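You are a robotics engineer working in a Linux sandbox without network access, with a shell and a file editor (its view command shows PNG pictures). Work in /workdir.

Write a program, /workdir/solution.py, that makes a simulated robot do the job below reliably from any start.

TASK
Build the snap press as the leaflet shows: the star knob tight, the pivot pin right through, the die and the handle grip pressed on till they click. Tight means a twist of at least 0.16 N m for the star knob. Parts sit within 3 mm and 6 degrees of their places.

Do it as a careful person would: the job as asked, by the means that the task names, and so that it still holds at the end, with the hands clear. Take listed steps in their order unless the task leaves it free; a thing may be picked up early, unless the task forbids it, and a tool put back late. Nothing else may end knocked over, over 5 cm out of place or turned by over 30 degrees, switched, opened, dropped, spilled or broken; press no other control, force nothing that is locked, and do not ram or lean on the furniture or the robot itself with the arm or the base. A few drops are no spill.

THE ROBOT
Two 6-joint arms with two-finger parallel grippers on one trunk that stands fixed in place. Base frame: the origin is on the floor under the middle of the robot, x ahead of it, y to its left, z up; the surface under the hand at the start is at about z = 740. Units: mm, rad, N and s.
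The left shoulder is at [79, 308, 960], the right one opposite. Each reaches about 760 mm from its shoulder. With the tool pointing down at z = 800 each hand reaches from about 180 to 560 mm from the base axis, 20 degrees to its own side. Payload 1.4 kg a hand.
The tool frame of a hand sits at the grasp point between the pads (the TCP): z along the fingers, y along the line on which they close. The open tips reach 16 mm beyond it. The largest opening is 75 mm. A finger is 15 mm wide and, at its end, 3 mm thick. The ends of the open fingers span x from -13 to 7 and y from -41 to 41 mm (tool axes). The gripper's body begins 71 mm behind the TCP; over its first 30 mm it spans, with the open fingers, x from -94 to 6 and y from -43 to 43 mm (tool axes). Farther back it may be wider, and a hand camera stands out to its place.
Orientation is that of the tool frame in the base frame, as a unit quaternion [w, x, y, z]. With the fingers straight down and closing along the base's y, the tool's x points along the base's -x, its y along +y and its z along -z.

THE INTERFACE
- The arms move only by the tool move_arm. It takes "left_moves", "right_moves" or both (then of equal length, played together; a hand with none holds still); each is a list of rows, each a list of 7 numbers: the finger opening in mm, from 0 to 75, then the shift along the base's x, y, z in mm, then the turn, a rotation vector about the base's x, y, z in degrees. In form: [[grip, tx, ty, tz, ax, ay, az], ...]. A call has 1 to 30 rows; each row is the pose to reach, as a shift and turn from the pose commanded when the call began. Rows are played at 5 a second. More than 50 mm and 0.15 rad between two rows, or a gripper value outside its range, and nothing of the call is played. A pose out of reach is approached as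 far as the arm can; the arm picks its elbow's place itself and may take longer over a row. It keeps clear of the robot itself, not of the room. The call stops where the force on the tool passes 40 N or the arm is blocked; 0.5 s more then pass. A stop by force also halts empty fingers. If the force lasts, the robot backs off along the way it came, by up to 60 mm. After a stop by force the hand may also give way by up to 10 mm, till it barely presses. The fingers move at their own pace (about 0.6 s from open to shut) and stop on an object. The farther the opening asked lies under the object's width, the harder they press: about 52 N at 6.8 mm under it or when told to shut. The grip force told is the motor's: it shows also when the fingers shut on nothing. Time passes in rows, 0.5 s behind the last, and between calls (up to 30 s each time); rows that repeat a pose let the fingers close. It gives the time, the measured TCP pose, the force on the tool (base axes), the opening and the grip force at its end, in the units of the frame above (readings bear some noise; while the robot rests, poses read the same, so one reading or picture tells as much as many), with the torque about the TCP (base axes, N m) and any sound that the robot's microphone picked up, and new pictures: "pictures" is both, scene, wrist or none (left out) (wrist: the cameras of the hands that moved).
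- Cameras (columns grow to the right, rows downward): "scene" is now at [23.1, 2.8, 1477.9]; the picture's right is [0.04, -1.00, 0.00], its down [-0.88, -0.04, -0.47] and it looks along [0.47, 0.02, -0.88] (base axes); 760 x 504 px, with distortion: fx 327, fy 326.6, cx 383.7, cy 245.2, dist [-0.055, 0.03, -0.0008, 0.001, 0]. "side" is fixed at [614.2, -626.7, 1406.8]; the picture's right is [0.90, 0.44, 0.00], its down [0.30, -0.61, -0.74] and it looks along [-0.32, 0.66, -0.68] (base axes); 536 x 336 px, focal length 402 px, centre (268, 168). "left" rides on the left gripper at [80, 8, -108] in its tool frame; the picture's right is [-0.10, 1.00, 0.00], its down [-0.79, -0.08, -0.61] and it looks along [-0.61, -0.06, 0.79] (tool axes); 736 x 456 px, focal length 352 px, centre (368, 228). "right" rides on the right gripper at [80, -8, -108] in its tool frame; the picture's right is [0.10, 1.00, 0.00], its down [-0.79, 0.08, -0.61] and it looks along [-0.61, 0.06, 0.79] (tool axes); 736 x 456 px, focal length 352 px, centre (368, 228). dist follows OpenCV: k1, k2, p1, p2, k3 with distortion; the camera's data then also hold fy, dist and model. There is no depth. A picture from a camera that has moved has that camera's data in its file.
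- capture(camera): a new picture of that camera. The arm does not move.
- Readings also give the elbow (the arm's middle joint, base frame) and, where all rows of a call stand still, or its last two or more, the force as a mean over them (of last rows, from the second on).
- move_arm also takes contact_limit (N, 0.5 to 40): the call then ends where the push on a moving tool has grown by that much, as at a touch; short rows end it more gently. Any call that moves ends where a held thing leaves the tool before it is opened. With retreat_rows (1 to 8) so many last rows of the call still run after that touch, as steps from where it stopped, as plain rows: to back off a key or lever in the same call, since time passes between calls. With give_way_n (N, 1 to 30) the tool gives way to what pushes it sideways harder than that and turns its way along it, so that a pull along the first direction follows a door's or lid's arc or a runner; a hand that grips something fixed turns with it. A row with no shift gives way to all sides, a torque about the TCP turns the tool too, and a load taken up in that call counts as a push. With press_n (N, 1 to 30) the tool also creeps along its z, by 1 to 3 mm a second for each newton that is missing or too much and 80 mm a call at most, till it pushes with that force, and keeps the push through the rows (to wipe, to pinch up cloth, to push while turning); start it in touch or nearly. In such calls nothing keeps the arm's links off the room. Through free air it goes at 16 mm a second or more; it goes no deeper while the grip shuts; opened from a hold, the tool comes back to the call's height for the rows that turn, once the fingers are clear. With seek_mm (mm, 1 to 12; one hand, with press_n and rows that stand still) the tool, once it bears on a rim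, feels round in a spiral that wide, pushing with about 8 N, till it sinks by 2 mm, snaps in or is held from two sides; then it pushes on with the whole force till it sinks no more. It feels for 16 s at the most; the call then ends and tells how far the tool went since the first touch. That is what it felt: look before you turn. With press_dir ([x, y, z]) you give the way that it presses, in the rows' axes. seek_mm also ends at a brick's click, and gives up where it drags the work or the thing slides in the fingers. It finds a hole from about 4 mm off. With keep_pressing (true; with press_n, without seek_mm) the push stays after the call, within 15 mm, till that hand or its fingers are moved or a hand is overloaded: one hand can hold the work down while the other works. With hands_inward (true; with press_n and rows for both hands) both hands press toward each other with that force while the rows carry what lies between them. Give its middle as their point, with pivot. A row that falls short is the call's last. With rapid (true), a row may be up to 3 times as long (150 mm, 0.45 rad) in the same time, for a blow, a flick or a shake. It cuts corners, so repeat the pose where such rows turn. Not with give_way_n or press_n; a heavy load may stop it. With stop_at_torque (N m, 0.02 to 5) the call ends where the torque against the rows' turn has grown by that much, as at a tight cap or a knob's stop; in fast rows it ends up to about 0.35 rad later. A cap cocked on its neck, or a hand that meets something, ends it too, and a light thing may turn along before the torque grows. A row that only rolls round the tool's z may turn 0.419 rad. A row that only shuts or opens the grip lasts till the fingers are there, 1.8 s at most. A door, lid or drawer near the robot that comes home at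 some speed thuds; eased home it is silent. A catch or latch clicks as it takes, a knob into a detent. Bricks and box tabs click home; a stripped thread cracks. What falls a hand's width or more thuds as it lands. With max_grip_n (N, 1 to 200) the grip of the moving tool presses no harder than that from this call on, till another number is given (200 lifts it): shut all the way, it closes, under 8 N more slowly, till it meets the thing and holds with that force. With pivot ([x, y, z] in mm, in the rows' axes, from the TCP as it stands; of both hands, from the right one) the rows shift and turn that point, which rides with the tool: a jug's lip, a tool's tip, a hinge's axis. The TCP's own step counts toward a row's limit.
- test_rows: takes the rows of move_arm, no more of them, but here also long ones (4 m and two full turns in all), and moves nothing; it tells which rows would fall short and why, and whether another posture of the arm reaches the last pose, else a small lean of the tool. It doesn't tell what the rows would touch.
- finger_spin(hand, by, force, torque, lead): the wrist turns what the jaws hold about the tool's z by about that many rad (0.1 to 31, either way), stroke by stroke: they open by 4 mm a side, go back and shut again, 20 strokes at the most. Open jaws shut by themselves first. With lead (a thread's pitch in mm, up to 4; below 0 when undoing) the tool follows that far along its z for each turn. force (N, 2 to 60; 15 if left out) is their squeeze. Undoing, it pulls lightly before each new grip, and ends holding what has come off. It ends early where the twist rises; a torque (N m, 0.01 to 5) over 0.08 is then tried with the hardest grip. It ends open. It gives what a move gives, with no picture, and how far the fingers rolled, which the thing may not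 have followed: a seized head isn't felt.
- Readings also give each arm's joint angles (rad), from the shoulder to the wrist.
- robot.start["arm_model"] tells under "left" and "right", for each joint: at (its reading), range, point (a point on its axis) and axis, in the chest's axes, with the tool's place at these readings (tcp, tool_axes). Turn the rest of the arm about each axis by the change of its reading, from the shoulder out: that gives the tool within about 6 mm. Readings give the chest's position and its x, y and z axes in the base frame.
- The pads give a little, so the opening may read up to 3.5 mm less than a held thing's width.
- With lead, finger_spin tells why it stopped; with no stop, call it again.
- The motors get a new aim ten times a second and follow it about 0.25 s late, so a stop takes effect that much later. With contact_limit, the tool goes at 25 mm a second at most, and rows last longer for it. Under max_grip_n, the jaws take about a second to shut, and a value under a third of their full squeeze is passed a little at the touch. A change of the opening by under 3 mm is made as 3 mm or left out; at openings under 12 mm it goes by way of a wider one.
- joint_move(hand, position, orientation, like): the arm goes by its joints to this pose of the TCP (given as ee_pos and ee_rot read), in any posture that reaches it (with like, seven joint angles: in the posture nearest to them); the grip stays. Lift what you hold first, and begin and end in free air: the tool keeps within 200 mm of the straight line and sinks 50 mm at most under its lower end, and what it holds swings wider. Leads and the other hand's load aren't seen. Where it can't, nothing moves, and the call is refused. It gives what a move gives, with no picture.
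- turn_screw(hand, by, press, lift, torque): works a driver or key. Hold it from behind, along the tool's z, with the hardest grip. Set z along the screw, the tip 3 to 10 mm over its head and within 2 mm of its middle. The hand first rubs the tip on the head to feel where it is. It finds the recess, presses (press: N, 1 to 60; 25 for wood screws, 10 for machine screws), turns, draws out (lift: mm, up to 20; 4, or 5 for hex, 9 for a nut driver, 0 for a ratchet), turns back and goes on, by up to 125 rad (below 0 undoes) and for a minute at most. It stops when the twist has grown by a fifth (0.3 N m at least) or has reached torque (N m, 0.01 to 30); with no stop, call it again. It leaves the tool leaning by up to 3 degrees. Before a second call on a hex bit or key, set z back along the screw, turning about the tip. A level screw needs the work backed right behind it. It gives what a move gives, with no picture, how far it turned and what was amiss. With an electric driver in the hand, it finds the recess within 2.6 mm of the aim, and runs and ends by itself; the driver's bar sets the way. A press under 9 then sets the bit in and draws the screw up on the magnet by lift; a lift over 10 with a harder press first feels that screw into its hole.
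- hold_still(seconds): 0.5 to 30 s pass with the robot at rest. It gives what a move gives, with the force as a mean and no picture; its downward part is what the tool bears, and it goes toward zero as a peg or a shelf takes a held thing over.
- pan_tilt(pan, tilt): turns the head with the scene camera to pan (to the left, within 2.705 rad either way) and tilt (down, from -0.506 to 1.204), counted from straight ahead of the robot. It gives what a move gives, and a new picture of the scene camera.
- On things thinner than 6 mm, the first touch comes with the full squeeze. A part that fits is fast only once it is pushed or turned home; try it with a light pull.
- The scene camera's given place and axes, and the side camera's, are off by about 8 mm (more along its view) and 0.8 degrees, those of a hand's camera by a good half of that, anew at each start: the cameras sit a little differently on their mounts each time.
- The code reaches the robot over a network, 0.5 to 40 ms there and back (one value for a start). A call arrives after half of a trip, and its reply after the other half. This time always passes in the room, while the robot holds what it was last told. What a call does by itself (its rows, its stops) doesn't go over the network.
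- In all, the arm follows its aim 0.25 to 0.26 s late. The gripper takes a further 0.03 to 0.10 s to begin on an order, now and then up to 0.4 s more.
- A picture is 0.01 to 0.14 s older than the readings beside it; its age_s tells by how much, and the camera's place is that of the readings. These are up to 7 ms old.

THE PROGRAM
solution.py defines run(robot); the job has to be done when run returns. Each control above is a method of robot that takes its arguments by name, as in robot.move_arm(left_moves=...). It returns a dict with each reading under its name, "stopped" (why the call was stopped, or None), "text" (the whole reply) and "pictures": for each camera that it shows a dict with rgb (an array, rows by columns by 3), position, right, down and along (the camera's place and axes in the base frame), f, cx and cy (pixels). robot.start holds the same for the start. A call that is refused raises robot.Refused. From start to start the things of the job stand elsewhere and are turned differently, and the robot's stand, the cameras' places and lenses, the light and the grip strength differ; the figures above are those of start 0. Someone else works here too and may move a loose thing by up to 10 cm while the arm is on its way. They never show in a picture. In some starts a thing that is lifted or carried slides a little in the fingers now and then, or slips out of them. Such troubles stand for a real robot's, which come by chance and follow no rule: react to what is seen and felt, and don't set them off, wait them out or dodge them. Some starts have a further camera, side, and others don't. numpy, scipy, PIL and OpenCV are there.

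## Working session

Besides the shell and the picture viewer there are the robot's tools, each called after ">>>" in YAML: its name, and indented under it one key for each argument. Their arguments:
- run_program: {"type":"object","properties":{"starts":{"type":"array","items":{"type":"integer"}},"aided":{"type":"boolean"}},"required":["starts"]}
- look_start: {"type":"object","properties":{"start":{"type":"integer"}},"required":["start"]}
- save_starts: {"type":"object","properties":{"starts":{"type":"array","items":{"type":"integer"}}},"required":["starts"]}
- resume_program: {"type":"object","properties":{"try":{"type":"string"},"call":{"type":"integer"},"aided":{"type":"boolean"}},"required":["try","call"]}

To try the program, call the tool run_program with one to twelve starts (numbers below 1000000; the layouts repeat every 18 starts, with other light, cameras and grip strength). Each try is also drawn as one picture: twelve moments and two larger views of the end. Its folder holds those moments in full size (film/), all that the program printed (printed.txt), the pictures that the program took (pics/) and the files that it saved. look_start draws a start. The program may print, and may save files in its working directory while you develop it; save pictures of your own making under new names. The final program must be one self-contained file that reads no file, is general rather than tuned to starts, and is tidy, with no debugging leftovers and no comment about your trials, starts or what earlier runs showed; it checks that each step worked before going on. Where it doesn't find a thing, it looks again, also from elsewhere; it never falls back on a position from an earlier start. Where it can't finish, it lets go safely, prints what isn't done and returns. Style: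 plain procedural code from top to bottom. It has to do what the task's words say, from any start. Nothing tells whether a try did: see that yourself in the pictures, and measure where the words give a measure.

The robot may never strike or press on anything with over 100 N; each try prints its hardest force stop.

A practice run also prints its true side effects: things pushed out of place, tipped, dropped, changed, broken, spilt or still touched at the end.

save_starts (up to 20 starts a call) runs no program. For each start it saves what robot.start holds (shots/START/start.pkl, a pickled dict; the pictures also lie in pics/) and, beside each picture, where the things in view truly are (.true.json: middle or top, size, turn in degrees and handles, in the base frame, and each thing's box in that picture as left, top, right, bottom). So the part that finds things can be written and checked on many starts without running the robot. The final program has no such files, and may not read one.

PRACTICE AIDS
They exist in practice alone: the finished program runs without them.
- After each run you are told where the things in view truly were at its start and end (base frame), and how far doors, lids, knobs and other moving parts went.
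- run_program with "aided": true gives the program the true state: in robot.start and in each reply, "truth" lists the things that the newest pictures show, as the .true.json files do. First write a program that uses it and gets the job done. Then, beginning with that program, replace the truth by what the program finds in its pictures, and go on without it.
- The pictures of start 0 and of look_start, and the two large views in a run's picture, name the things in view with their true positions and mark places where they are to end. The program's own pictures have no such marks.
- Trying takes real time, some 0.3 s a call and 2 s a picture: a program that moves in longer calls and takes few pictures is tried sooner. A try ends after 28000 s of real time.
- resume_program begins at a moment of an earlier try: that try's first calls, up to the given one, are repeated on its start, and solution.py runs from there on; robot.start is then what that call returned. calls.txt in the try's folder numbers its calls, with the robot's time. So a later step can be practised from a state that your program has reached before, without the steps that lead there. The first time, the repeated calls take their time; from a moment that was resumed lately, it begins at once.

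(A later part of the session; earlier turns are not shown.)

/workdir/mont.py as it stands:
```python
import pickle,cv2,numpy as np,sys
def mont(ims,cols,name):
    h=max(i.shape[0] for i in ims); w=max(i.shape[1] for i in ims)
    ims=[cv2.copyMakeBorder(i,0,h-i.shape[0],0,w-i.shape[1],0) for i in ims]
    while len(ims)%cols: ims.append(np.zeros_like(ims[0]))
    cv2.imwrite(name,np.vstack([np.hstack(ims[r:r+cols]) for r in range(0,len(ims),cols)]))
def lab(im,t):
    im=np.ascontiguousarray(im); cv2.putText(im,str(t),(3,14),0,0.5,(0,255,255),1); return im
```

```bash
cd /workdir && cat src/h_find.py src/i_parts.py src/y_debug.py
```

```text
# ------------------------------------------------------------------ finding things

def edge_maps(view):
    """For eight directions: how clear an edge across that direction lies at or beside each pixel."""
    if 'edges' not in view:
        image = cv2.GaussianBlur(view['image'], (0, 0), .7)
        slopes = [cv2.Sobel(image, -1, *d, scale=.22) for d in ((1, 0), (0, 1))]
        x, y = [s * math.sqrt(3) + s.mean(2, keepdims=True) * (1 - math.sqrt(3)) for s in slopes]
        level = (12 + .12 * cv2.dilate(image.mean(2), np.ones((5, 5), np.uint8))) ** 2
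        straight, slanted = np.mean(x * x - y * y, 2) / level, np.mean(2 * x * y, 2) / level
        strength, maps = np.hypot(straight, slanted), []
        for a in np.arange(8) * np.pi / 4:
            lined_up = ramp((straight * math.cos(a) + slanted * math.sin(a)) / (strength + 1e-6), .3, .85)
            maps.append(cv2.dilate(lined_up * strength / (strength + .25), np.ones((3, 3), np.uint8)))
        view['edges'] = (np.array(maps) * 255).astype(np.uint8)
    return view['edges']


def paint_map(view, paint):
    if paint not in view:
        image = cv2.GaussianBlur(view['image'], (0, 0), .8)
        score = paint_score(image, paint)
        if paint in ('black', 'hole'):
            score = score * ramp(image.mean(2) / np.median(image.mean(2)), 1, .55)
        view[paint] = (score * 255).astype(np.uint8)
    return view[paint]


def match(model, T, shots, offsets):
    """How well a model's outline suits the pictures at pose T shifted by each of the offsets."""
    total, count = np.zeros(len(offsets)), 0
    for picture in shots:
        view, here = picture['view'], picture['look'] @ T
        points = outline(view, model, here, picture['others'], 4)
        middle, size = apply(here, model['middle']), np.array(view['rgb'].shape[1::-1])
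        moved = np.round(project(view, middle + offsets @ picture['look'][:3, :3].T) - project(view, middle)).astype(int)

        def sample(image, uv, layer=0):
            uv = np.round(uv).astype(int)
            index = (layer * size[1] + uv[:, 1]) * size[0] + uv[:, 0]
            return image.take(index + (moved[:, 1:] * size[0] + moved[:, :1]), mode='clip') * np.float32(1 / 255)
        for paint in np.unique(points['paint']):
            keep = (points['paint'] == paint) & ~points['faint']
            uv, normal, name = points['uv'][keep], points['normal'][keep], PAINTS[paint]
            layer = np.round(np.arctan2(normal[:, 1], normal[:, 0]) * 8 / np.pi).astype(int) % 8
            gate = sample(paint_map(view, name), uv - 2.5 * normal)
            if name in ('green', 'red', 'brass', 'black', 'board', 'paper'):
                gate = gate * (1 - .8 * sample(paint_map(view, name), uv + 3 * normal))
            total += np.sum(sample(edge_maps(view), uv, layer) * gate, 1)
            count += len(uv)
    return total / (count + 6)


def square(reach, spacing):
    return np.array(grid(*[np.arange(-reach, reach + .1, spacing)] * 2, [0])).T


def peaks(score, apart, most):
    """Rows and columns of a map's highest local maxima, the highest first."""
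    rows, columns = np.nonzero((score >= cv2.dilate(score, np.ones((apart, apart), np.uint8))) & (score > .02))
    return [(rows[k], columns[k]) for k in np.argsort(-score[rows, columns])[:most]]


def scene_view(pan, tilt):
    """An undistorted picture of the scene camera."""
    reply = state['robot'].pan_tilt(pan=pan, tilt=tilt)
    picture = reply['pictures']['scene']
    f, cx, cy = picture['f'], picture['cx'], picture['cy']
    lens = np.array([[f, 0, cx - .5], [0, picture.get('fy', f), cy - .5], [0, 0, 1]])
    ideal = np.array([[f, 0, cx - .5], [0, f, cy - .5], [0, 0, 1]])
    rgb = cv2.undistort(picture['rgb'], lens, np.array(picture.get('dist', np.zeros(5)), float), None, ideal)
    axes = Rotation.from_matrix(np.array([picture['right'], picture['down'], picture['along']]).T).as_matrix()
    return new_view(rgb, f, (cx, cy), camera=state['site'] @ pose(axes, picture['position']), arms=arms_as_balls(*SIDE))


def locate_press(view):
    """The press's pose in a scene view, or None."""
    picture, model, guesses = shot(view, view['camera'], RIGID), MODELS['press'], []
    green = cv2.GaussianBlur(paint_map(view, 'green').astype(np.float32) / 255, (0, 0), 9)
    offsets = square(72, 4)
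    for row, column in peaks(green, 31, 5):
        ray = view['camera'][:3, :3] @ np.r_[((column, row) - view['centre']) / view['f'], 1]
        spot = (view['camera'][:3, 3] - ray * (view['camera'][2, 3] - 15) / ray[2]) * [1, 1, 0]
        for yaw in range(0, 360, 6):
            score = match(model, pose(None, spot) @ rz(yaw), [picture], offsets)
            guesses.append((score.max(), pose(None, spot + offsets[score.argmax()]) @ rz(yaw)))
    guesses.sort(key=lambda guess: -guess[0])
    tries = [fit(model, T, spread((20, 20, 15), (1, 1, 5)), [picture], WIDE) for _, T in guesses[:12]]
    found = max(tries, key=merit, default=None)
    note('press', np.array([g[0] for g in guesses[:5]]), np.array([t['score'] for t in tries]), found['count'])  #DBG
    return found['T'] if found and found['score'] > .4 else None


def find_press():
    """Looks for the press with the scene camera and ties the work frame to it."""
    for pan, tilt in ((.05, 1.02), (.4, .95), (-.35, .95), (0, .75), (0, 1.2)):
        view = scene_view(pan, tilt)
        T = locate_press(view)
        if T is not None:
            level = pose(None, T[:3, 3]) @ spin(2, math.atan2(T[1, 0], T[0, 0]))
            state['site'] = inv(level) @ state['site']
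            for arm in state['arms'].values():
                place_arm(arm)
            view.update(camera=inv(T) @ view['camera'], arms=arms_as_balls(*SIDE))
            state['things']['press'] = np.eye(4)
            return view
    raise Setback('the press was not found')


def facing(azimuth, lean, bank=0):
    """Tool orientations: fingers down, leaning forward and to the side, turned to an azimuth."""
    return rz(azimuth) @ ry(-np.asarray(lean)) @ rx(bank) @ DOWN


def bearing(arm, point):
    towards = np.asarray(point) - foot(arm)[:3, 3]
    return np.degrees(np.arctan2(towards[..., 1], towards[..., 0]))


def viewing_poses(arm, points, orientations, distances, sight=(-.36, 0, .933)):
    """Tool poses that show each point at its distance in the clear part of the picture."""
    T = orientations.copy()
    seen = arm['mount'][:3, 3] + np.multiply.outer(distances, sight)
    T[:, :3, 3] = points - (T[:, :3, :3] @ seen[..., None])[..., 0]
    return T


def clear_of_fingers(arm, X):
    """Whether points in the camera's frame show in the picture and not behind the open fingers."""
    uv = X[..., :2] / np.maximum(X[..., 2:], 1e-3)
    between = (np.abs(uv[..., 0]) < .17) & (uv[..., 1] < .3)
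    return (X[..., 2] > 60) & (np.abs(uv[..., 0]) < .98) & (uv[..., 1] > -.6) & ((uv[..., 1] < -.12) | between)


def plan_survey(arm, cells, need, count):
    """Chooses views that together show the cells of the table, and the press for calibrating."""
    n = 1500
    points = cells[rng.choice(len(cells), n, p=need / need.sum())]
    points[:n // 4] = rng.normal(0, 40, (n // 4, 3))
    turned = facing(bearing(arm, points) + rng.uniform(-70, 70, n), rng.uniform(-20, 40, n), rng.uniform(-20, 20, n))
    T = viewing_poses(arm, points, turned, rng.uniform(280, 460, n))
    q, room = joints_for(arm, T)
    q, T = q[room > .12], T[room > .12]
    free = clearance(arm, q, surroundings()) > 35
    q, looks = q[free], inv(T[free] @ arm['mount'])

    def worth(points):
        X = points @ np.swapaxes(looks[:, :3, :3], 1, 2) + looks[:, None, :3, 3]
        return clear_of_fingers(arm, X) * ramp(norm(X), 620, 330)
    shows, press = worth(cells), worth(MODELS['press']['skin']).mean(1)
    chosen, novel = [int(np.argmax(press + .1 * shows.mean(1)))], np.ones(len(q))
    while len(chosen) < count:
        need *= 1 - .6 * shows[chosen[-1]]
        novel *= ramp(norm(q - q[chosen[-1]]), 0, 1.1)
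        gain = shows @ need
        chosen.append(int(np.argmax((gain / gain.max() + .5 * press) * novel ** .5)))
    route = chosen[:1]
    while len(route) < count:
        route.append(min(set(chosen) - set(route), key=lambda k: travel(q[k], q[route[-1]])))
    return T[free][route]


def look_from(arm, T, **options):
    """Takes the open hand to a pose and gives its view from there."""
    move_to(arm, joints_for(arm, T)[0], **options)
    return take_view(arm)


def survey():
    """Takes both hand cameras over the table. Calibrates the arms and gives the views."""
    cells = np.array(grid(np.arange(-270, 300, 30), np.arange(-480, 481, 30), [0., 70.])).T
    need, views = 1 / (1 + off_board(cells) / 100), []
    for hand, arm in state['arms'].items():
        share = need * ramp(cells[:, 1] * SIDE[hand], -200, 0)
        mine = []
        for T in plan_survey(arm, cells, share, 13):
            try:
                mine.append(look_from(arm, T, margin=30))
            except Setback as setback:
                print(setback)
                continue
            learn_from(mine[-1])
        park(arm)
        find_mount(arm, mine)
        calibrate(arm)
        for _ in range(2):
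            arm['sightings'] = [view for view in mine if sight_press(view)]
            calibrate(arm)
        note('misfit', np.array([v['misfit'] for v in arm['sightings']]))  #DBG
        if len(arm['sightings']) < 4:
            raise Setback('the %s arm could not be calibrated' % hand)
        views += mine
    return views


def set_up(robot):
    state.update(robot=robot, arms={}, things={}, fixtures={}, heard='', site=shift(0, 0, TABLE_Z - 740))
    state['fixtures']['table'] = block(-2000, 2000, -2000, 2000, -60, TABLE_Z), np.eye(4)
    for hand, side in SIDE.items():
        state['arms'][hand] = dict(hand=hand, foot=shift(60, 300 * side, 960), model=USUAL.copy(), doubt=np.diag(DOUBT ** 2),
                                   mount=nominal_mount(hand), sightings=[], way=np.zeros(6), held=None, opening=75.)
    take_readings(robot.start)
    for arm in state['arms'].values():
        arm['aim'] = arm['read']


# ------------------------------------------------------------------ finding the parts

def cover(view, items, grow=0):
    """The pixels that models cover; their poses are given in the camera's frame."""
    mask = np.zeros(view['rgb'].shape[:2], np.uint8)
    for model, T in items:
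        for solid_ in model['solids']:
            X = apply(T, solid_['V'])
            front, back = X[X[:, 2] > 20], X[X[:, 2] <= 20]
            if len(front):
                t = (20 - back[:, None, 2:]) / (front[:, 2:] - back[:, None, 2:])
                X = np.vstack([front, (back[:, None] * (1 - t) + front * t).reshape(-1, 3)])
                cv2.fillConvexPoly(mask, cv2.convexHull((project(view, X) * 4).astype(np.int32)), 1, shift=2)
    return cv2.dilate(mask, np.ones((2 * grow + 1,) * 2, np.uint8)) > 0


def other_arm_in(picture):
    """The pixels that the other arm covers."""
    view = picture['view']
    mask = np.zeros(view['rgb'].shape[:2], np.uint8)
    for centres, radii in view['arms']:
        X = apply(picture['look'], centres[0])
        for point, radius in zip(X[X[:, 2] > 50], radii[X[:, 2] > 50]):
            size = (radius + 4) * view['f'] * norm(point) / point[2] ** 2
            cv2.circle(mask, project(view, point).astype(int).tolist(), int(size), 1, -1)
    return mask > 0


def contrast_map(picture):
    """How each pixel differs from the board or table round it: at all, and in brightness."""
    view, look = picture['view'], picture['look']
    if 'contrast' not in view:
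        image = cv2.GaussianBlur(view['image'], (0, 0), .8) + 8
        known = cover(view, picture['others'], 2)
        top, rim = [cover(view, [(block(*BOARD, z, 0), look)]) for z in (-.1, TABLE_Z)]
        grey, colour = np.full(known.shape, 9, np.float32), np.full(known.shape, 9, np.float32)
        for ground in (top, ~rim):
            # Black and white squares in place of what is not ground leave the median as it is.
            checks = (np.indices(known[1::3, 1::3].shape).sum(0) % 2 * 255).astype(np.uint8)
            small = np.where((ground & ~known)[1::3, 1::3, None], np.minimum(image[1::3, 1::3], 255), checks[..., None])
            usual = cv2.resize(cv2.medianBlur(small.astype(np.uint8), 33), known.shape[::-1]).astype(np.float32)
            change = np.log(np.minimum(image, 255) / np.maximum(usual, 8))
            level = change.mean(2)
            tint = np.sqrt(np.mean((change - level[..., None]) ** 2, 2))
            near = cv2.dilate(ground.astype(np.uint8), np.ones((5, 5), np.uint8)).astype(bool) | (rim & ~top)
            better = near & (np.hypot(level, 5 * tint) < np.hypot(grey, 5 * colour))
            grey[better], colour[better] = level[better], tint[better]
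        view['contrast'] = ramp(np.hypot(grey, 5 * colour), .15, .45), ramp(grey, .1, -.4)
    return view['contrast']


def cue_map(picture, paint):
    """How much each pixel looks like a part of this paint."""
    view = picture['view']
    if ('cue', paint) not in view:
        cue = paint_score(cv2.GaussianBlur(view['image'], (0, 0), .8), paint)
        if paint not in ('green', 'red'):
            contrast, dark = contrast_map(picture)
            cue = cue * contrast * (.4 + .6 * dark if paint == 'black' else 1)
        view['cue', paint] = (cv2.morphologyEx(cue, cv2.MORPH_CLOSE, np.ones((5, 5), np.uint8)) * 255).astype(np.uint8)
    return view['cue', paint]


def cue_at(pictures, paint, points):
    """How much the pictures agree that there is something of this paint at each point."""
    total, weight = np.zeros(len(points)), np.full(len(points), .4)
    for picture in pictures:
        view = picture['view']
        if 'hidden' not in picture:
            picture['hidden'] = cover(view, picture['others'], 1) | other_arm_in(picture)
        X = apply(picture['look'], points)
        shown = np.nonzero(in_picture(view, X))[0]
        column, row = project(view, X[shown]).round().astype(int).T
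        worth = ~picture['hidden'][row, column] * np.minimum(400 / X[shown, 2], 1) ** 2
        total[shown] += worth * cue_map(picture, paint)[row, column] / 255
        weight[shown] += worth
    return total / weight


def ground_under(points):
    on_board = np.all((points[..., :2] > BOARD[::2]) & (points[..., :2] < BOARD[1::2]), -1)
    return np.where(on_board, 0., TABLE_Z)


def off_board(points):
    return norm(points[..., :2] - np.clip(points[..., :2], BOARD[::2], BOARD[1::2]))


def likely_spots(name, pictures, most):
    """Places on the table where the pictures show something with a part's paint."""
    x, y = np.arange(-280, 340, 4.), np.arange(-540, 541, 4.)
    cells, spots = np.array(grid(x, y, [0.])).T, []
    for height in (13, 84) if name == 'ram' else (13,):
        cells[:, 2] = ground_under(cells) + height
        cue = cue_at(pictures, PARTS[name]['paint'], cells) * (distance_to(surroundings(name), cells) > 4)
        cue = cv2.GaussianBlur(cue.reshape(len(x), len(y)) ** 2, (0, 0), 1.5)
        spots += [cells[row * len(y) + column] * [1, 1, 0] for row, column in peaks(cue, 11, most)]
    return spots


@functools.lru_cache(None)
def probes(name):
    """Points inside a part, and points just outside it."""
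    V = MODELS[name]['V']
    points = np.random.default_rng(0).uniform(V.min(0) - 10, V.max(0) + 10, (6000, 3))
    away = distance_to([(MODELS[name], np.eye(4))], points)
    return points[away < -1][:60], points[(away > 5) & (away < 9)][:60]


def likely_poses(name, pictures, spot):
    """For each way in which a part can rest, the poses near a spot that best fill what shows there."""
    model, (inside, outside) = MODELS[name], probes(name)
    radius = norm(model['V'] - model['middle']).max()
    reach, size = int(radius * .6 / 4) + 2, int(radius * 1.6 / 4) + 7
    across, heights = np.arange(-size, size + 1) * 4., np.arange(-16, 2 * radius + 12, 4.)
    voxels = np.array(grid(spot[0] + across, spot[1] + across, heights)).T
    volume = (cue_at(pictures, PARTS[name]['paint'], voxels) ** 2).astype(np.float32)
    strides = np.array([len(across) * len(heights), len(heights), 1])
    offsets = square(reach, 1).astype(int)
    leans = np.array([np.eye(4), rx(22), rx(-22), ry(22), ry(-22)])
    guesses = []
    for rest in PARTS[name]['rests']:
        yaws = [0] if PARTS[name]['round'] and abs(rest[2, 2]) > .99 else np.arange(0, 360, 10)
        T = (leans[:, None] @ rz(yaws) @ rest @ pose(None, -model['middle'])).reshape(-1, 4, 4)
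        T[:, 2, 3] -= (model['V'] @ T[:, 2, :3].T + T[:, 2, 3]).min(0) - TABLE_Z / 2
        score = np.repeat([1, .93, .93, .93, .93], len(yaws))[:, None]
        filled = []
        for points in (inside, outside):
            cell = (points @ np.swapaxes(T[:, :3, :3], 1, 2) + T[:, None, :3, 3] - [across[0], across[0], -16]) / 4
            filled.append(sum(volume[index[:, None] + offsets @ strides] for index in (cell.round().astype(int) @ strides).T))
        score = score * (filled[0] - .6 * filled[1]) / len(inside)
        for rows in (len(yaws), len(T), len(T)):
            k, j = np.unravel_index(score[:rows].argmax(), score.shape)
            guesses.append((score[k, j], pose(None, spot + 4 * offsets[j]) @ T[k]))
            score[np.einsum('nij,ij->n', T[:, :3, :3], T[k, :3, :3]) > 2.9] = -1
    return guesses


def best_pictures(pictures, point, most):
    """The pictures that show a point best, from differing sides."""
    worth, sides = [], []
    for picture in pictures:
        X = apply(picture['look'], point + np.vstack([np.eye(3), -np.eye(3)]) * 12)
        X = X[in_picture(picture['view'], X)]
        eye = inv(picture['look'])[:3, 3]
        clear = np.ones(len(X), bool)
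        for model, T in picture['others']:
            for solid_ in model['solids']:
                clear &= ray_entry(solid_, inv(T)[:3, 3], X @ T[:3, :3]) > .93
        worth.append(clear.sum() / norm(eye - point))
        sides.append(unit(eye - point))
    worth, chosen = np.array(worth), []
    while len(chosen) < most and worth.max(initial=0) > 0:
        k = worth.argmax()
        chosen.append(pictures[k])
        worth *= .5 + .5 * ramp(angle_between(sides, sides[k]), 0, 40)
        worth[k] = 0
    return chosen


def upright_doubt(name, T, mm, degrees):
    """A covariance for a part's pose, from deviations of its middle along the work frame's axes."""
    carry = adjoint(inv(T) @ pose(None, middle_of(name, T)))
    return carry @ spread(mm, degrees) @ carry.T


def middle_of(name, T):
    return apply(T, MODELS[name]['middle'])


def heights_over_ground(name, T):
    """How far a part is above the board and above the table."""
    points = apply(T, np.vstack([MODELS[name]['V'], MODELS[name]['skin']]))
    ground = ground_under(points)
    return [(points[:, 2] - level)[ground == level].min(initial=np.inf) for level in (0, TABLE_Z)]


def rests_near(name, T):
    """Poses near T in which a part lies flat or leans on the board's edge, each with its doubt in degrees."""
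    ups, middle = np.array([rest[2, :3] for rest in PARTS[name]['rests']]), middle_of(name, T)
    if PARTS[name]['round']:
        ups[:, :2] = unit(T[2, :2]) * norm(ups[:, :2])[:, None]
    up = ups[angle_between(T[2, :3], ups).argmin()]
    flat = about(middle, swing(T[:3, :3] @ up, UP)) @ T
    poses = [(flat, .4)]
    edge = np.abs(middle[[0, 0, 1, 1]] - BOARD).argmin()
    for angle in np.arange(1, 40):
        leaning = about(middle, [ry(-angle), ry(angle), rx(angle), rx(-angle)][edge]) @ flat
        on_board, on_table = heights_over_ground(name, leaning)
        if on_table <= on_board:
            if on_board - on_table < 2:
                poses.append((leaning, 2.))
            break
    heights = [min(heights_over_ground(name, P)) for P, _ in poses]
    return [(shift(0, 0, -h) @ P, degrees) for (P, degrees), h in zip(poses, heights) if abs(h) < 6]


def fit_resting(name, T, pictures, rounds=NEAR):
    """Fits a part that lies about, making use of the ways in which it can rest."""
    def judged(found, likely):
        T = found['T']
        sunk = -distance_to(surroundings(name), apply(T, probes(name)[0])).min()
        likely *= ramp(min(heights_over_ground(name, T)), 25, 9) * ramp(sunk, 6, 2) * ramp(found['count'], 0, 80)
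        likely *= .7 + .3 * ramp(off_board(middle_of(name, T)), 230, 130)
        return dict(found, worth=found['score'] * likely)
    free = fit(MODELS[name], T, upright_doubt(name, T, (8, 8, 4), (8, 8, 10)), pictures, rounds)
    fits = [judged(free, .6 if name == 'spring' else .85)]
    for T, degrees in rests_near(name, free['T']) + rests_near(name, T) * (name == 'spring'):
        doubt = upright_doubt(name, T, (5, 5, .4 + degrees / 4), (degrees, degrees, 10))
        fits.append(judged(fit(MODELS[name], T, doubt, pictures, NEAR[1:]), 1))
    return max(fits, key=lambda found: found['worth'])


def search(name, views):
    """Finds a part in some views; gives the best fit, with its worth, or None."""
    model, pictures = MODELS[name], [world_shot(view, name) for view in views]
    if 'cradle' in PARTS[name]:
        T = PARTS[name]['cradle']
        found = fit(model, T, upright_doubt(name, T, (2, 2, .7), 1.5), best_pictures(pictures, middle_of(name, T), 8))
        note('  cradle', name, found['score'])  #DBG
        if found['score'] > .45:
            return dict(found, worth=found['score'] + .15)
    guesses, offsets = [], np.array(grid(*[np.arange(-14, 15, 2)] * 2, [-4.5, 0, 4.5])).T
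    twin = about((0, 55, 0), rz(180)) if name == 'head' else about(model['middle'], rx(180))
    for spot in likely_spots(name, pictures, 8):
        poses = likely_poses(name, pictures, spot)
        best = max(poses, key=lambda guess: guess[0])
        chosen = best_pictures(pictures, middle_of(name, best[1]), 6)
        for filled, T in poses:
            for turned in [T, T @ twin] * bool(filled > .5 * best[0] > 0):
                score = match(model, turned, chosen, offsets)
                guesses.append((score.max() * filled ** .5, pose(None, offsets[score.argmax()]) @ turned, chosen))
    guesses.sort(key=lambda guess: -guess[0])
    fits, tried = [], []
    for score, T, chosen in guesses:
        crowd = [P for P in tried if norm(middle_of(name, P) - middle_of(name, T)) < 30]
        known = any(angle_between(P[:3, 2], T[:3, 2]) < 5 and angle_between(P[:3, 0], T[:3, 0]) < 5 for P in crowd)
        if len(tried) < 12 and len(crowd) < 6 and not known and score > .55 * guesses[0][0]:
            tried.append(T)
            fits.append(fit_resting(name, T, chosen, WIDE[1:]))
    for f in fits: note('  try', name, middle_of(name, f['T']), f['score'], f['worth'], f['count'], angle_between(UP, f['T'][:3, 2]))  #DBG
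    if not fits:
        return None
    T = max(fits, key=lambda found: found['worth'] * found['count'] ** .2)['T']
    return fit_resting(name, T, best_pictures(pictures, middle_of(name, T), 10))


def find_leaflet(views):
    """Finds the leaflet that stands behind the board, so that the arms keep off it."""
    model, offsets = MODELS['leaflet'], square(60, 5)
    pictures, guesses = [world_shot(view, 'leaflet') for view in views], []
    for x, y, yaw in zip(*grid([170, 290], np.arange(-240, 241, 120), np.arange(-40, 41, 4))):
        T = shift(x, y, TABLE_Z) @ rz(yaw) @ ry(30)
        score = match(model, T, pictures[:1], offsets)
        guesses.append((score.max(), pose(None, offsets[score.argmax()]) @ T))
    guesses.sort(key=lambda guess: -guess[0])
    tries = [fit(model, T, upright_doubt('leaflet', T, (15, 15, 1), (.2, .2, 4)), pictures, WIDE) for _, T in guesses[:5]]
    found = max(tries, key=merit)
    note('leaflet', np.array([g[0] for g in guesses[:5]]), np.array([t['score'] for t in tries]), found['T'][:3, 3], bearing_of(found['T']))  #DBG
    return found['T'] if found['score'] > .2 else None
def bearing_of(T): return np.degrees(np.arctan2(T[1, 0], T[0, 0]))  #DBG


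import pickle, time, os  #DBG
np.set_printoptions(precision=2, suppress=True, linewidth=200)  #DBG
_log = []  #DBG
def note(*a):  #DBG
    a = [round(float(x), 2) if isinstance(x, (float, np.floating)) else x for x in a]  #DBG
    _log.append(' '.join(map(str, ['[%d %.0f]' % (state.get('calls', 0), time.process_time())] + a)))  #DBG
    with open('notes.txt', 'a') as f: f.write(_log[-1] + '\n')  #DBG
def trace(arm, rows, reply):  #DBG
    state['calls'] = state.get('calls', 0) + 1  #DBG
    if reply['stopped'] or 'out of reach' in reply['text']:  #DBG
        note('STOP', arm['hand'], reply['stopped'], [l for l in reply['text'].split('\n') if 'reach' in l], arm['force'], arm['read'])  #DBG
def slim(view):  #DBG
    v = {k: x for k, x in view.items() if isinstance(k, str) and k not in PAINTS + ['edges', 'image', 'rgb', 'contrast']}  #DBG
    v['png'] = cv2.imencode('.png', view['rgb'])[1]  #DBG
    return v  #DBG
def plain_state():  #DBG
    s = {k: x for k, x in state.items() if k not in ('robot', 'views')}  #DBG
    s['arms'] = {h: {**a, 'sightings': [{k: v[k] for k in ('hand', 'read', 'way', 'load', 'sighting')} for v in a['sightings']]} for h, a in s['arms'].items()}  #DBG
    return s  #DBG
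```

```bash
cd /workdir && cat body.py dev.py; ls; ls start0 start0/pics
```

```text
def run(robot):
    set_up(robot)
    state['fixtures']['unseen'] = block(200, 2000, -2000, 2000, 0, 140), np.eye(4)
    for arm in state['arms'].values():
        park(arm)
    scene = find_press()
    state['fixtures']['unseen'] = block(-300, 2000, -2000, 2000, 0, 125), np.eye(4)
    state['things']['leaflet'] = find_leaflet([scene])
    views = [scene] + survey()
    pickle.dump((plain_state(), [slim(v) for v in views]), open('survey.pkl', 'wb'))
    del state['fixtures']['unseen']
    for name in PARTS:
        found = search(name, views)
        state['things'][name] = found['T']
        note(name, found['worth'], middle_of(name, found['T']))
    for hand, lean in (('left', 0), ('left', 35), ('right', 0), ('right', 35)):
        arm = state['arms'][hand]
        spots = np.array(grid(np.arange(-150, -40, 20), np.arange(0, 200, 20) * SIDE[hand], [0.])).T
        T = np.array([pose(None, p + UP * 25) @ facing(bearing(arm, p), lean) for p in spots])
        q, room = joints_for(arm, T)
        gaps = clearance(arm, q, [w for w in surroundings() if w is not state['fixtures']['table']], 0)
        k = np.argmax(np.minimum(gaps, 25) + 100 * np.minimum(room, .15) - norm(spots) * .02)
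        T = T[k]
        note(hand, lean, spots[k], gaps[k], room[k])
        move_to(arm, joints_for(arm, shift(0, 0, 50) @ T)[0])
        learn_from(take_view(arm))
        set_opening(arm, 0)
        glide(arm, T); settle(arm, T)
        start = commanded(arm)
        for d in list(range(0, 34, 2)):
            reply = glide(arm, shift(0, 0, -d) @ start)
            tip = apply(arm['T'], [[5, 0, 13.8], [-5.5, 0, 13.8]])[:, 2].min()
            note('  ', d, 'tip', tip, 'xy', arm['T'][:2, 3] - T[:2, 3], 'F', arm['force'], 'M', arm['moment'], reply['stopped'])
            if reply['stopped'] or arm['force'][2] > 28:
                break
        view = take_view(arm)
        if sight_press(view): note('  seen', gap(camera_of(view)[0] @ inv(arm['mount']), view['sighting'][0] @ inv(arm['mount'])) * [1, 1, 1, 57, 57, 57])
        print(reply['text'])
        glide(arm, shift(0, 0, 50) @ T)
        set_opening(arm, 75)
        if lean: park(arm)
import glob
for f in sorted(glob.glob('/workdir/src/[a-y]_*.py')): exec(compile(open(f).read(),f,'exec'))
from mont import mont,lab
def note(*a): print(*[round(float(x),2) if isinstance(x,(float,np.floating)) else x for x in a])
def fat(v):
    v=dict(v); v['rgb']=cv2.imdecode(v.pop('png'),1); v['image']=v['rgb'].astype(np.float32); v.setdefault('arms',[v['other']] if 'other' in v else []); return v
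def load(path):
    s,views=pickle.load(open(path,'rb'))[:2]; state.clear(); state.update(s); return [fat(v) for v in views]
def draw(view,items,k=2,box=None,occ=(),pad=20,spacing=3,flip=None):
    """items: (model, T in camera frame)"""
    im=cv2.resize(view['rgb'][:,:,::-1],None,fx=k,fy=k,interpolation=cv2.INTER_CUBIC); allp=[]
    for i,(m,T) in enumerate(items):
        o=outline(view,m,T,[x for j,x in enumerate(items) if j!=i]+list(occ),spacing)
        for p,inn in zip(o['uv'],o['faint']):
            cv2.circle(im,tuple(np.round(((p+.5)*k-.5)*8).astype(int)),6,(0,255,255) if inn else (255,0,255),-1,cv2.LINE_AA,3)
        if i==0 or box=='all': allp.append(o['uv'])
    if box in('auto','all'):
        P=np.vstack(allp)
        if len(P)==0: return im[:50,:50]
        a=np.maximum(P.min(0)-pad,0)*k; b=(P.max(0)+pad)*k; im=im[int(a[1]):int(b[1]),int(a[0]):int(b[0])]
    elif box: im=im[int(box[1]*k):int(box[3]*k),int(box[0]*k):int(box[2]*k)]
    if flip if flip is not None else 'hand' in view: im=im[::-1,::-1]
    return np.ascontiguousarray(im)
def sized(im,w,h):
    k=min(h/im.shape[0],w/im.shape[1]); return cv2.resize(im,None,fx=k,fy=k,interpolation=cv2.INTER_AREA if k<1 else cv2.INTER_CUBIC)

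import json
LONG={'head':'press head','spring':'return spring','ram':'press ram','lever':'press lever','pin':'pivot pin','die':'lower die','knob':'star knob','grip':'handle grip'}
def truth(start):
    T={}
    for f in glob.glob(f'/workdir/shots/{start%18}/pics/*.true.json'):
        for t in json.load(open(f))['things']: T[t['name']]=t
    o=np.array(T['snap press work board']['centre'])+[50,0,0]; o[2]=749
    return {k:(np.array(T[n]['centre'])-o,T[n]['tilt'],T[n]['yaw']) for k,n in LONG.items()}
body.py
build.sh
dbg.py
dev.py
f_base.py
f_crad.py
f_fing.py
f_head.py
f_kin.py
f_kin2.py
f_kin3.py
f_leaf.py
f_press.py
f_small.py
kin.py
lib0.py
mont.py
pics
runs
sf.py
shapefit.py
shots
solution.py
src
start0
summ.py
t1.py
t10.py
t11.py
t12.py
t13.py
t2.py
t3.py
t4.py
t5.py
t6.py
t7.py
t8.py
t9.py
v
vcore.py
start0:
pics

start0/pics:
000_left.json
000_left.png
000_right.json
000_right.png
000_scene.json
000_scene.png
000_side.json
000_side.png
```

View /workdir/start0/pics/000_side.png

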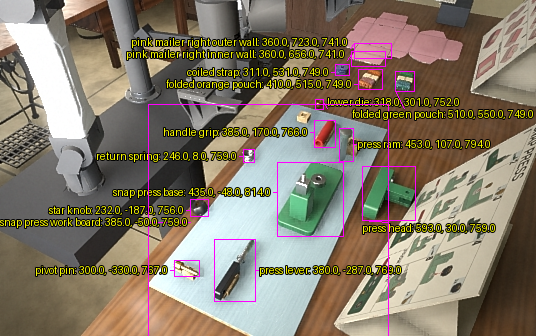

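```bash
cd /workdir && cat runs/014_start25/notes.txt | tail -80; ls runs/014_start25 runs/014_start25/film; cat shots/1/pics/000_scene.true.json | head -c 3500
```

```text
[38 31]    4 tip 6.8 xy [-0.83 -0.3 ] F [-0.31  1.    1.5 ] M [ 0.01  0.03 -0.01] None
[39 31]    6 tip 5.3 xy [-0.88  0.01] F [-0.7  0.5  0.7] M [-0.    0.03 -0.01] None
[40 31]    8 tip 3.46 xy [-0.72 -0.41] F [-0.4  0.8  1.4] M [0.01 0.02 0.  ] None
[41 31]    10 tip 1.35 xy [-0.55 -0.47] F [-1.81  0.99  1.9 ] M [ 0.02  0.04 -0.03] None
[42 31]    12 tip 1.19 xy [-0.42 -0.63] F [1.1  0.11 3.3 ] M [-0.04  0.03  0.01] None
[43 31]    14 tip 1.24 xy [-0.45 -0.69] F [-0.   0.3  4.3] M [-0.02 -0.02 -0.02] None
[44 31]    16 tip 0.75 xy [-0.57 -0.66] F [-0.1  0.2  4.9] M [ 0.01  0.03 -0.01] None
[45 31]    18 tip 0.76 xy [-0.45 -0.6 ] F [0.3 0.1 4.6] M [-0.01  0.06  0.02] None
[46 31]    20 tip 0.65 xy [-0.5  -0.72] F [-0.41  1.    6.2 ] M [-0.04 -0.01  0.01] None
[47 31]    22 tip 0.55 xy [-0.51 -0.75] F [-1.41  0.99  7.5 ] M [-0.06 -0.01  0.  ] None
[48 31]    24 tip 0.49 xy [-0.58 -0.79] F [-0.11  0.9   8.9 ] M [-0.04  0.05 -0.01] None
[49 31]    26 tip 0.49 xy [-0.55 -0.76] F [-0.21  1.4   8.7 ] M [-0.02  0.01 -0.02] None
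[50 31]    28 tip 0.17 xy [-0.55 -0.68] F [-0.2  0.8 10.7] M [-0.02  0.05 -0.02] None
[51 31]    30 tip 0.11 xy [-0.82 -0.93] F [-0.61  1.2  11.4 ] M [0.03 0.02 0.  ] None
[52 31]    32 tip -0.1 xy [-0.58 -0.95] F [-0.21  1.5  11.1 ] M [0.01 0.03 0.01] None
[52 32] sight left 0.32 0.7 242
[52 32]   seen [ 0.84  0.47 -0.6  -0.03  0.13  0.09]
[54 32] left 35 [-90.   0.   0.] 33.84 0.87
[55 32] sight left 0.33 0.74 518
[59 32]    0 tip 10.96 xy [-0.03 -0.3 ] F [0.6 0.  0.8] M [-0.04  0.04  0.01] None
[60 32]    2 tip 8.63 xy [ 0.38 -0.95] F [0.1 0.  0.7] M [ 0.03 -0.03  0.04] None
[61 32]    4 tip 6.03 xy [-0.3  -0.99] F [ 1.41 -1.59 -0.8 ] M [ 0.05  0.04 -0.02] None
[62 32]    6 tip 4.39 xy [-0.51  0.18] F [-0.8 -0.1  1. ] M [ 0.04 -0.01  0.03] None
[63 32]    8 tip 2.17 xy [-1.19 -0.25] F [-0.61  1.9   1.6 ] M [ 0.05  0.04 -0.03] None
[64 32]    10 tip 1.21 xy [ 0.16 -0.44] F [-0.6 -0.5  1.3] M [0.03 0.05 0.02] None
[65 32]    12 tip 1.21 xy [ 0.61 -0.75] F [ 0.5 -0.1  2.1] M [0.03 0.04 0.  ] None
[66 32]    14 tip 0.7 xy [ 1.54 -1.34] F [-3.91  1.68  3.8 ] M [ 0.   -0.02  0.01] None
[67 32]    16 tip 0.83 xy [ 1.86 -1.56] F [-1.4   0.29  3.4 ] M [ 0.04 -0.02  0.02] None
[68 32]    18 tip 0.64 xy [ 2.35 -1.92] F [-2.51  1.18  3.6 ] M [0.02 0.02 0.02] None
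[69 32]    20 tip 0.56 xy [ 3.76 -2.97] F [-2.21  1.19  4.9 ] M [0.09 0.04 0.01] None
[70 32]    22 tip 0.07 xy [ 5.2  -4.01] F [-3.11  1.68 10.4 ] M [0.08 0.14 0.06] None
[71 32]    24 tip 0.17 xy [ 6.23 -4.83] F [-2.81  1.98  6.6 ] M [0.07 0.03 0.05] None
[72 32]    26 tip 0.13 xy [ 7.21 -5.73] F [-2.71  1.98  5.7 ] M [0.03 0.07 0.01] None
[73 32]    28 tip -0.1 xy [ 8.9  -7.11] F [-2.52  2.48  7.9 ] M [0.06 0.06 0.01] None
[74 32]    30 tip -0.17 xy [10.45 -8.01] F [-2.91  2.18  8.8 ] M [0.06 0.07 0.01] None
[75 32]    32 tip -0.4 xy [11.75 -9.37] F [-3.31  1.78  8.5 ] M [0.01 0.06 0.01] None
[75 32] sight left 0.31 0.7 245
[75 32]   seen [-1.46  0.43 -0.44 -0.06 -0.04  0.05]
[78 32] right 0 [-90.   0.   0.] 29.49 0.21
[79 32] sight right 0.32 0.77 537
[84 32]    0 tip 11.69 xy [ 0.63 -0.06] F [ 1.79  2.31 -0.6 ] M [-0.04  0.04 -0.02] None
[85 32]    2 tip 8.27 xy [-1.57 -0.48] F [-5.07 -5.33  0.5 ] M [ 0.04  0.01 -0.01] None
[86 32]    4 tip 7.15 xy [-1.03  0.89] F [ 4.77  4.83 -1.5 ] M [-0.03  0.03  0.03] None
[87 32]    6 tip 5.16 xy [-1.38  0.45] F [-0.2 -0.8 -0.1] M [-0.01  0.06  0.01] None
[88 32]    8 tip 3.39 xy [-0.91  0.9 ] F [0.7 0.4 1. ] M [-0.01  0.03  0.01] None
[89 32]    10 tip 1.39 xy [-1.02  0.78] F [ 1.01 -1.09 -0.2 ] M [0.03 0.06 0.01] None
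[90 32]    12 tip 0.82 xy [-0.75  0.97] F [0.6 0.6 2.8] M [-0.01 -0.02 -0.03] None
[91 32]    14 tip 0.5 xy [-0.75  0.88] F [-0.4  0.3  2.7] M [-0.06  0.04  0.01] None
[92 32]    16 tip 0.43 xy [-0.77  0.89] F [-0.1  0.5  2.4] M [-0.03  0.05  0.  ] None
[93 32]    18 tip 0.01 xy [-1.22  0.74] F [-2.48 -2.92  2.2 ] M [-0.    0.04 -0.01] None
[94 32]    20 tip -0.17 xy [-0.98  0.94] F [-1.18 -2.81  3.3 ] M [-0.03  0.08  0.03] None
[95 32]    22 tip -0.24 xy [-1.01  0.89] F [-2.28 -2.71  3.  ] M [-0.01  0.05 -0.01] None
[96 32]    24 tip -0.52 xy [-0.87  0.91] F [0.2 0.3 5.6] M [-0.05  0.08 -0.06] None
[97 32]    26 tip -0.51 xy [-0.84  1.  ] F [0.89 2.01 6.4 ] M [-0.08  0.08  0.01] None
[98 32]    28 tip -0.64 xy [-0.86  0.98] F [1.09 1.51 6.6 ] M [-0.07  0.08 -0.04] None
[99 32]    30 tip -0.77 xy [-0.89  0.95] F [0.79 1.2  7.7 ] M [-0.04  0.09 -0.02] None
[100 32]    32 tip -1.01 xy [-1.02  0.99] F [-3.38 -2.62  7.1 ] M [-0.09  0.12 -0.02] None
[100 32] sight right 0.31 0.83 278
[100 32]   seen [ 1.51 -0.33 -2.25 -0.02 -0.04 -0.11]
[102 32] right 35 [-90.   0.   0.] 37.26 1.15
[103 32] sight right 0.33 0.08 636
[108 32]    0 tip 10.92 xy [-0.62 -0.15] F [-0.3 -0.5  0.1] M [ 0.05  0.01 -0.01] None
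[109 32]    2 tip 9.44 xy [-0.45  0.01] F [-0.8 -0.5  1.4] M [0. 0. 0.] None
[110 32]    4 tip 6.71 xy [-0.47 -0.42] F [-0.6 -0.4  0.7] M [ 0.01 -0.01 -0.07] None
[111 32]    6 tip 4.62 xy [-0.26 -0.19] F [-0.1 -0.1 -0.1] M [ 0.01 -0.02  0.  ] None
[112 32]    8 tip 3.01 xy [-0.3  -0.09] F [ 0.8  0.7 -0.1] M [-0.04  0.06 -0.01] None
[113 32]    10 tip 1.43 xy [-0.41 -0.12] F [ 0.19  1.4  -0.4 ] M [-0.06  0.05  0.02] None
[114 32]    12 tip 1.04 xy [0.07 0.18] F [0.4 0.  0.3] M [0.01 0.04 0.03] None
[115 32]    14 tip 1.05 xy [0.77 0.77] F [-1.19 -1.01  2.1 ] M [-0.07  0.02 -0.02] None
[116 32]    16 tip 1.03 xy [1.32 1.59] F [-0.6 -0.   2.4] M [-0.02  0.06  0.  ] None
[117 32]    18 tip 0.75 xy [1.71 2.01] F [-1.4  -0.61  3.2 ] M [-0.08  0.07 -0.02] None
[118 32]    20 tip 0.34 xy [2.33 2.65] F [-1.69 -2.31  4.2 ] M [-0.08  0.07 -0.02] None
[119 32]    22 tip 0.12 xy [2.89 3.3 ] F [-1.   -0.71  4.3 ] M [-0.08  0.04  0.  ] None
[120 32]    24 tip -0.1 xy [4.22 4.75] F [-1.5  -0.71  5.7 ] M [-0.07  0.1  -0.01] None
[121 32]    26 tip -0.1 xy [4.99 5.7 ] F [-1.   -0.01  5.1 ] M [-0.1   0.08 -0.02] None
[122 32]    28 tip -0.29 xy [5.76 6.55] F [-2.39 -1.51  5.7 ] M [-0.07  0.06  0.02] None
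[123 32]    30 tip -0.73 xy [6.8  7.69] F [-5.67 -5.53  9.4 ] M [-0.11  0.06 -0.12] None
[124 32]    32 tip -0.57 xy [8.08 8.87] F [-0.2  0.2  5.1] M [-0.1   0.09 -0.07] None
[124 32] sight right 0.42 0.65 249
[124 32]   seen [-1.73 -2.41 -0.18  0.07 -0.05  0.05]
runs/014_start25:
calls.txt
film
film.png
notes.txt
pics
printed.txt
solution.py
survey.pkl

runs/014_start25/film:
00_0s.png
01_13s.png
02_32s.png
03_51s.png
04_66s.png
05_86s.png
06_99s.png
07_143s.png
08_161s.png
09_191s.png
10_212s.png
11_242s.png
{"time_s": 0.0, "things": [{"name": "press head", "centre": [505.0, -245.0, 792.0], "size": [142.0, 38.0, 87.0], "yaw": 60.0, "tilt": 0, "foot_top_z": [749.0, 836.0], "box": [424, 179, 475, 215]}, {"name": "return spring", "centre": [231.0, 110.0, 754.0], "size": [28.0, 28.0, 20.0], "yaw": 146.0, "tilt": 21, "foot_top_z": [738.0, 771.0], "box": [321, 305, 335, 318]}, {"name": "press ram", "centre": [219.0, 14.0, 785.0], "size": [29.0, 29.0, 90.0], "yaw": -63.0, "tilt": 0, "foot_top_z": [740.0, 830.0], "box": [360, 296, 374, 315]}, {"name": "press lever", "centre": [380.0, -237.0, 769.0], "size": [24.0, 18.0, 134.0], "yaw": 72.0, "tilt": 90, "foot_top_z": [757.0, 781.0], "box": [433, 231, 484, 243]}, {"name": "pivot pin", "centre": [300.0, -280.0, 767.0], "size": [15.0, 15.0, 50.0], "yaw": -90.0, "tilt": 90, "foot_top_z": [759.0, 775.0], "box": [478, 254, 488, 275]}, {"name": "lower die", "centre": [337.0, 272.0, 761.0], "size": [22.0, 22.0, 24.0], "yaw": 30.0, "tilt": 0, "foot_top_z": [749.0, 773.0], "box": [256, 270, 266, 280]}, {"name": "star knob", "centre": [226.0, -129.0, 751.0], "size": [34.0, 34.0, 23.0], "yaw": 75.0, "tilt": 0, "foot_top_z": [740.0, 763.0], "box": [420, 293, 435, 309]}, {"name": "handle grip", "centre": [385.0, 220.0, 766.0], "size": [23.0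, 23.0, 100.0], "yaw": 177.0, "tilt": 90, "foot_top_z": [755.0, 778.0], "box": [262, 249, 303, 262]}, {"name": "snap press work board", "centre": [385.0, 0.0, 759.0], "size": [660.0, 280.0, 39.0], "yaw": -90.0, "tilt": 0, "foot_top_z": [740.0, 779.0], "box": [237, 195, 505, 317]}, {"name": "snap press base", "centre": [435.0, 3.0, 814.0], "size": [205.0, 84.0, 130.0], "yaw": -90.0, "tilt": 0, "foot_top_z": [749.0, 879.0], "box": [328, 202, 405, 249]}]}
```

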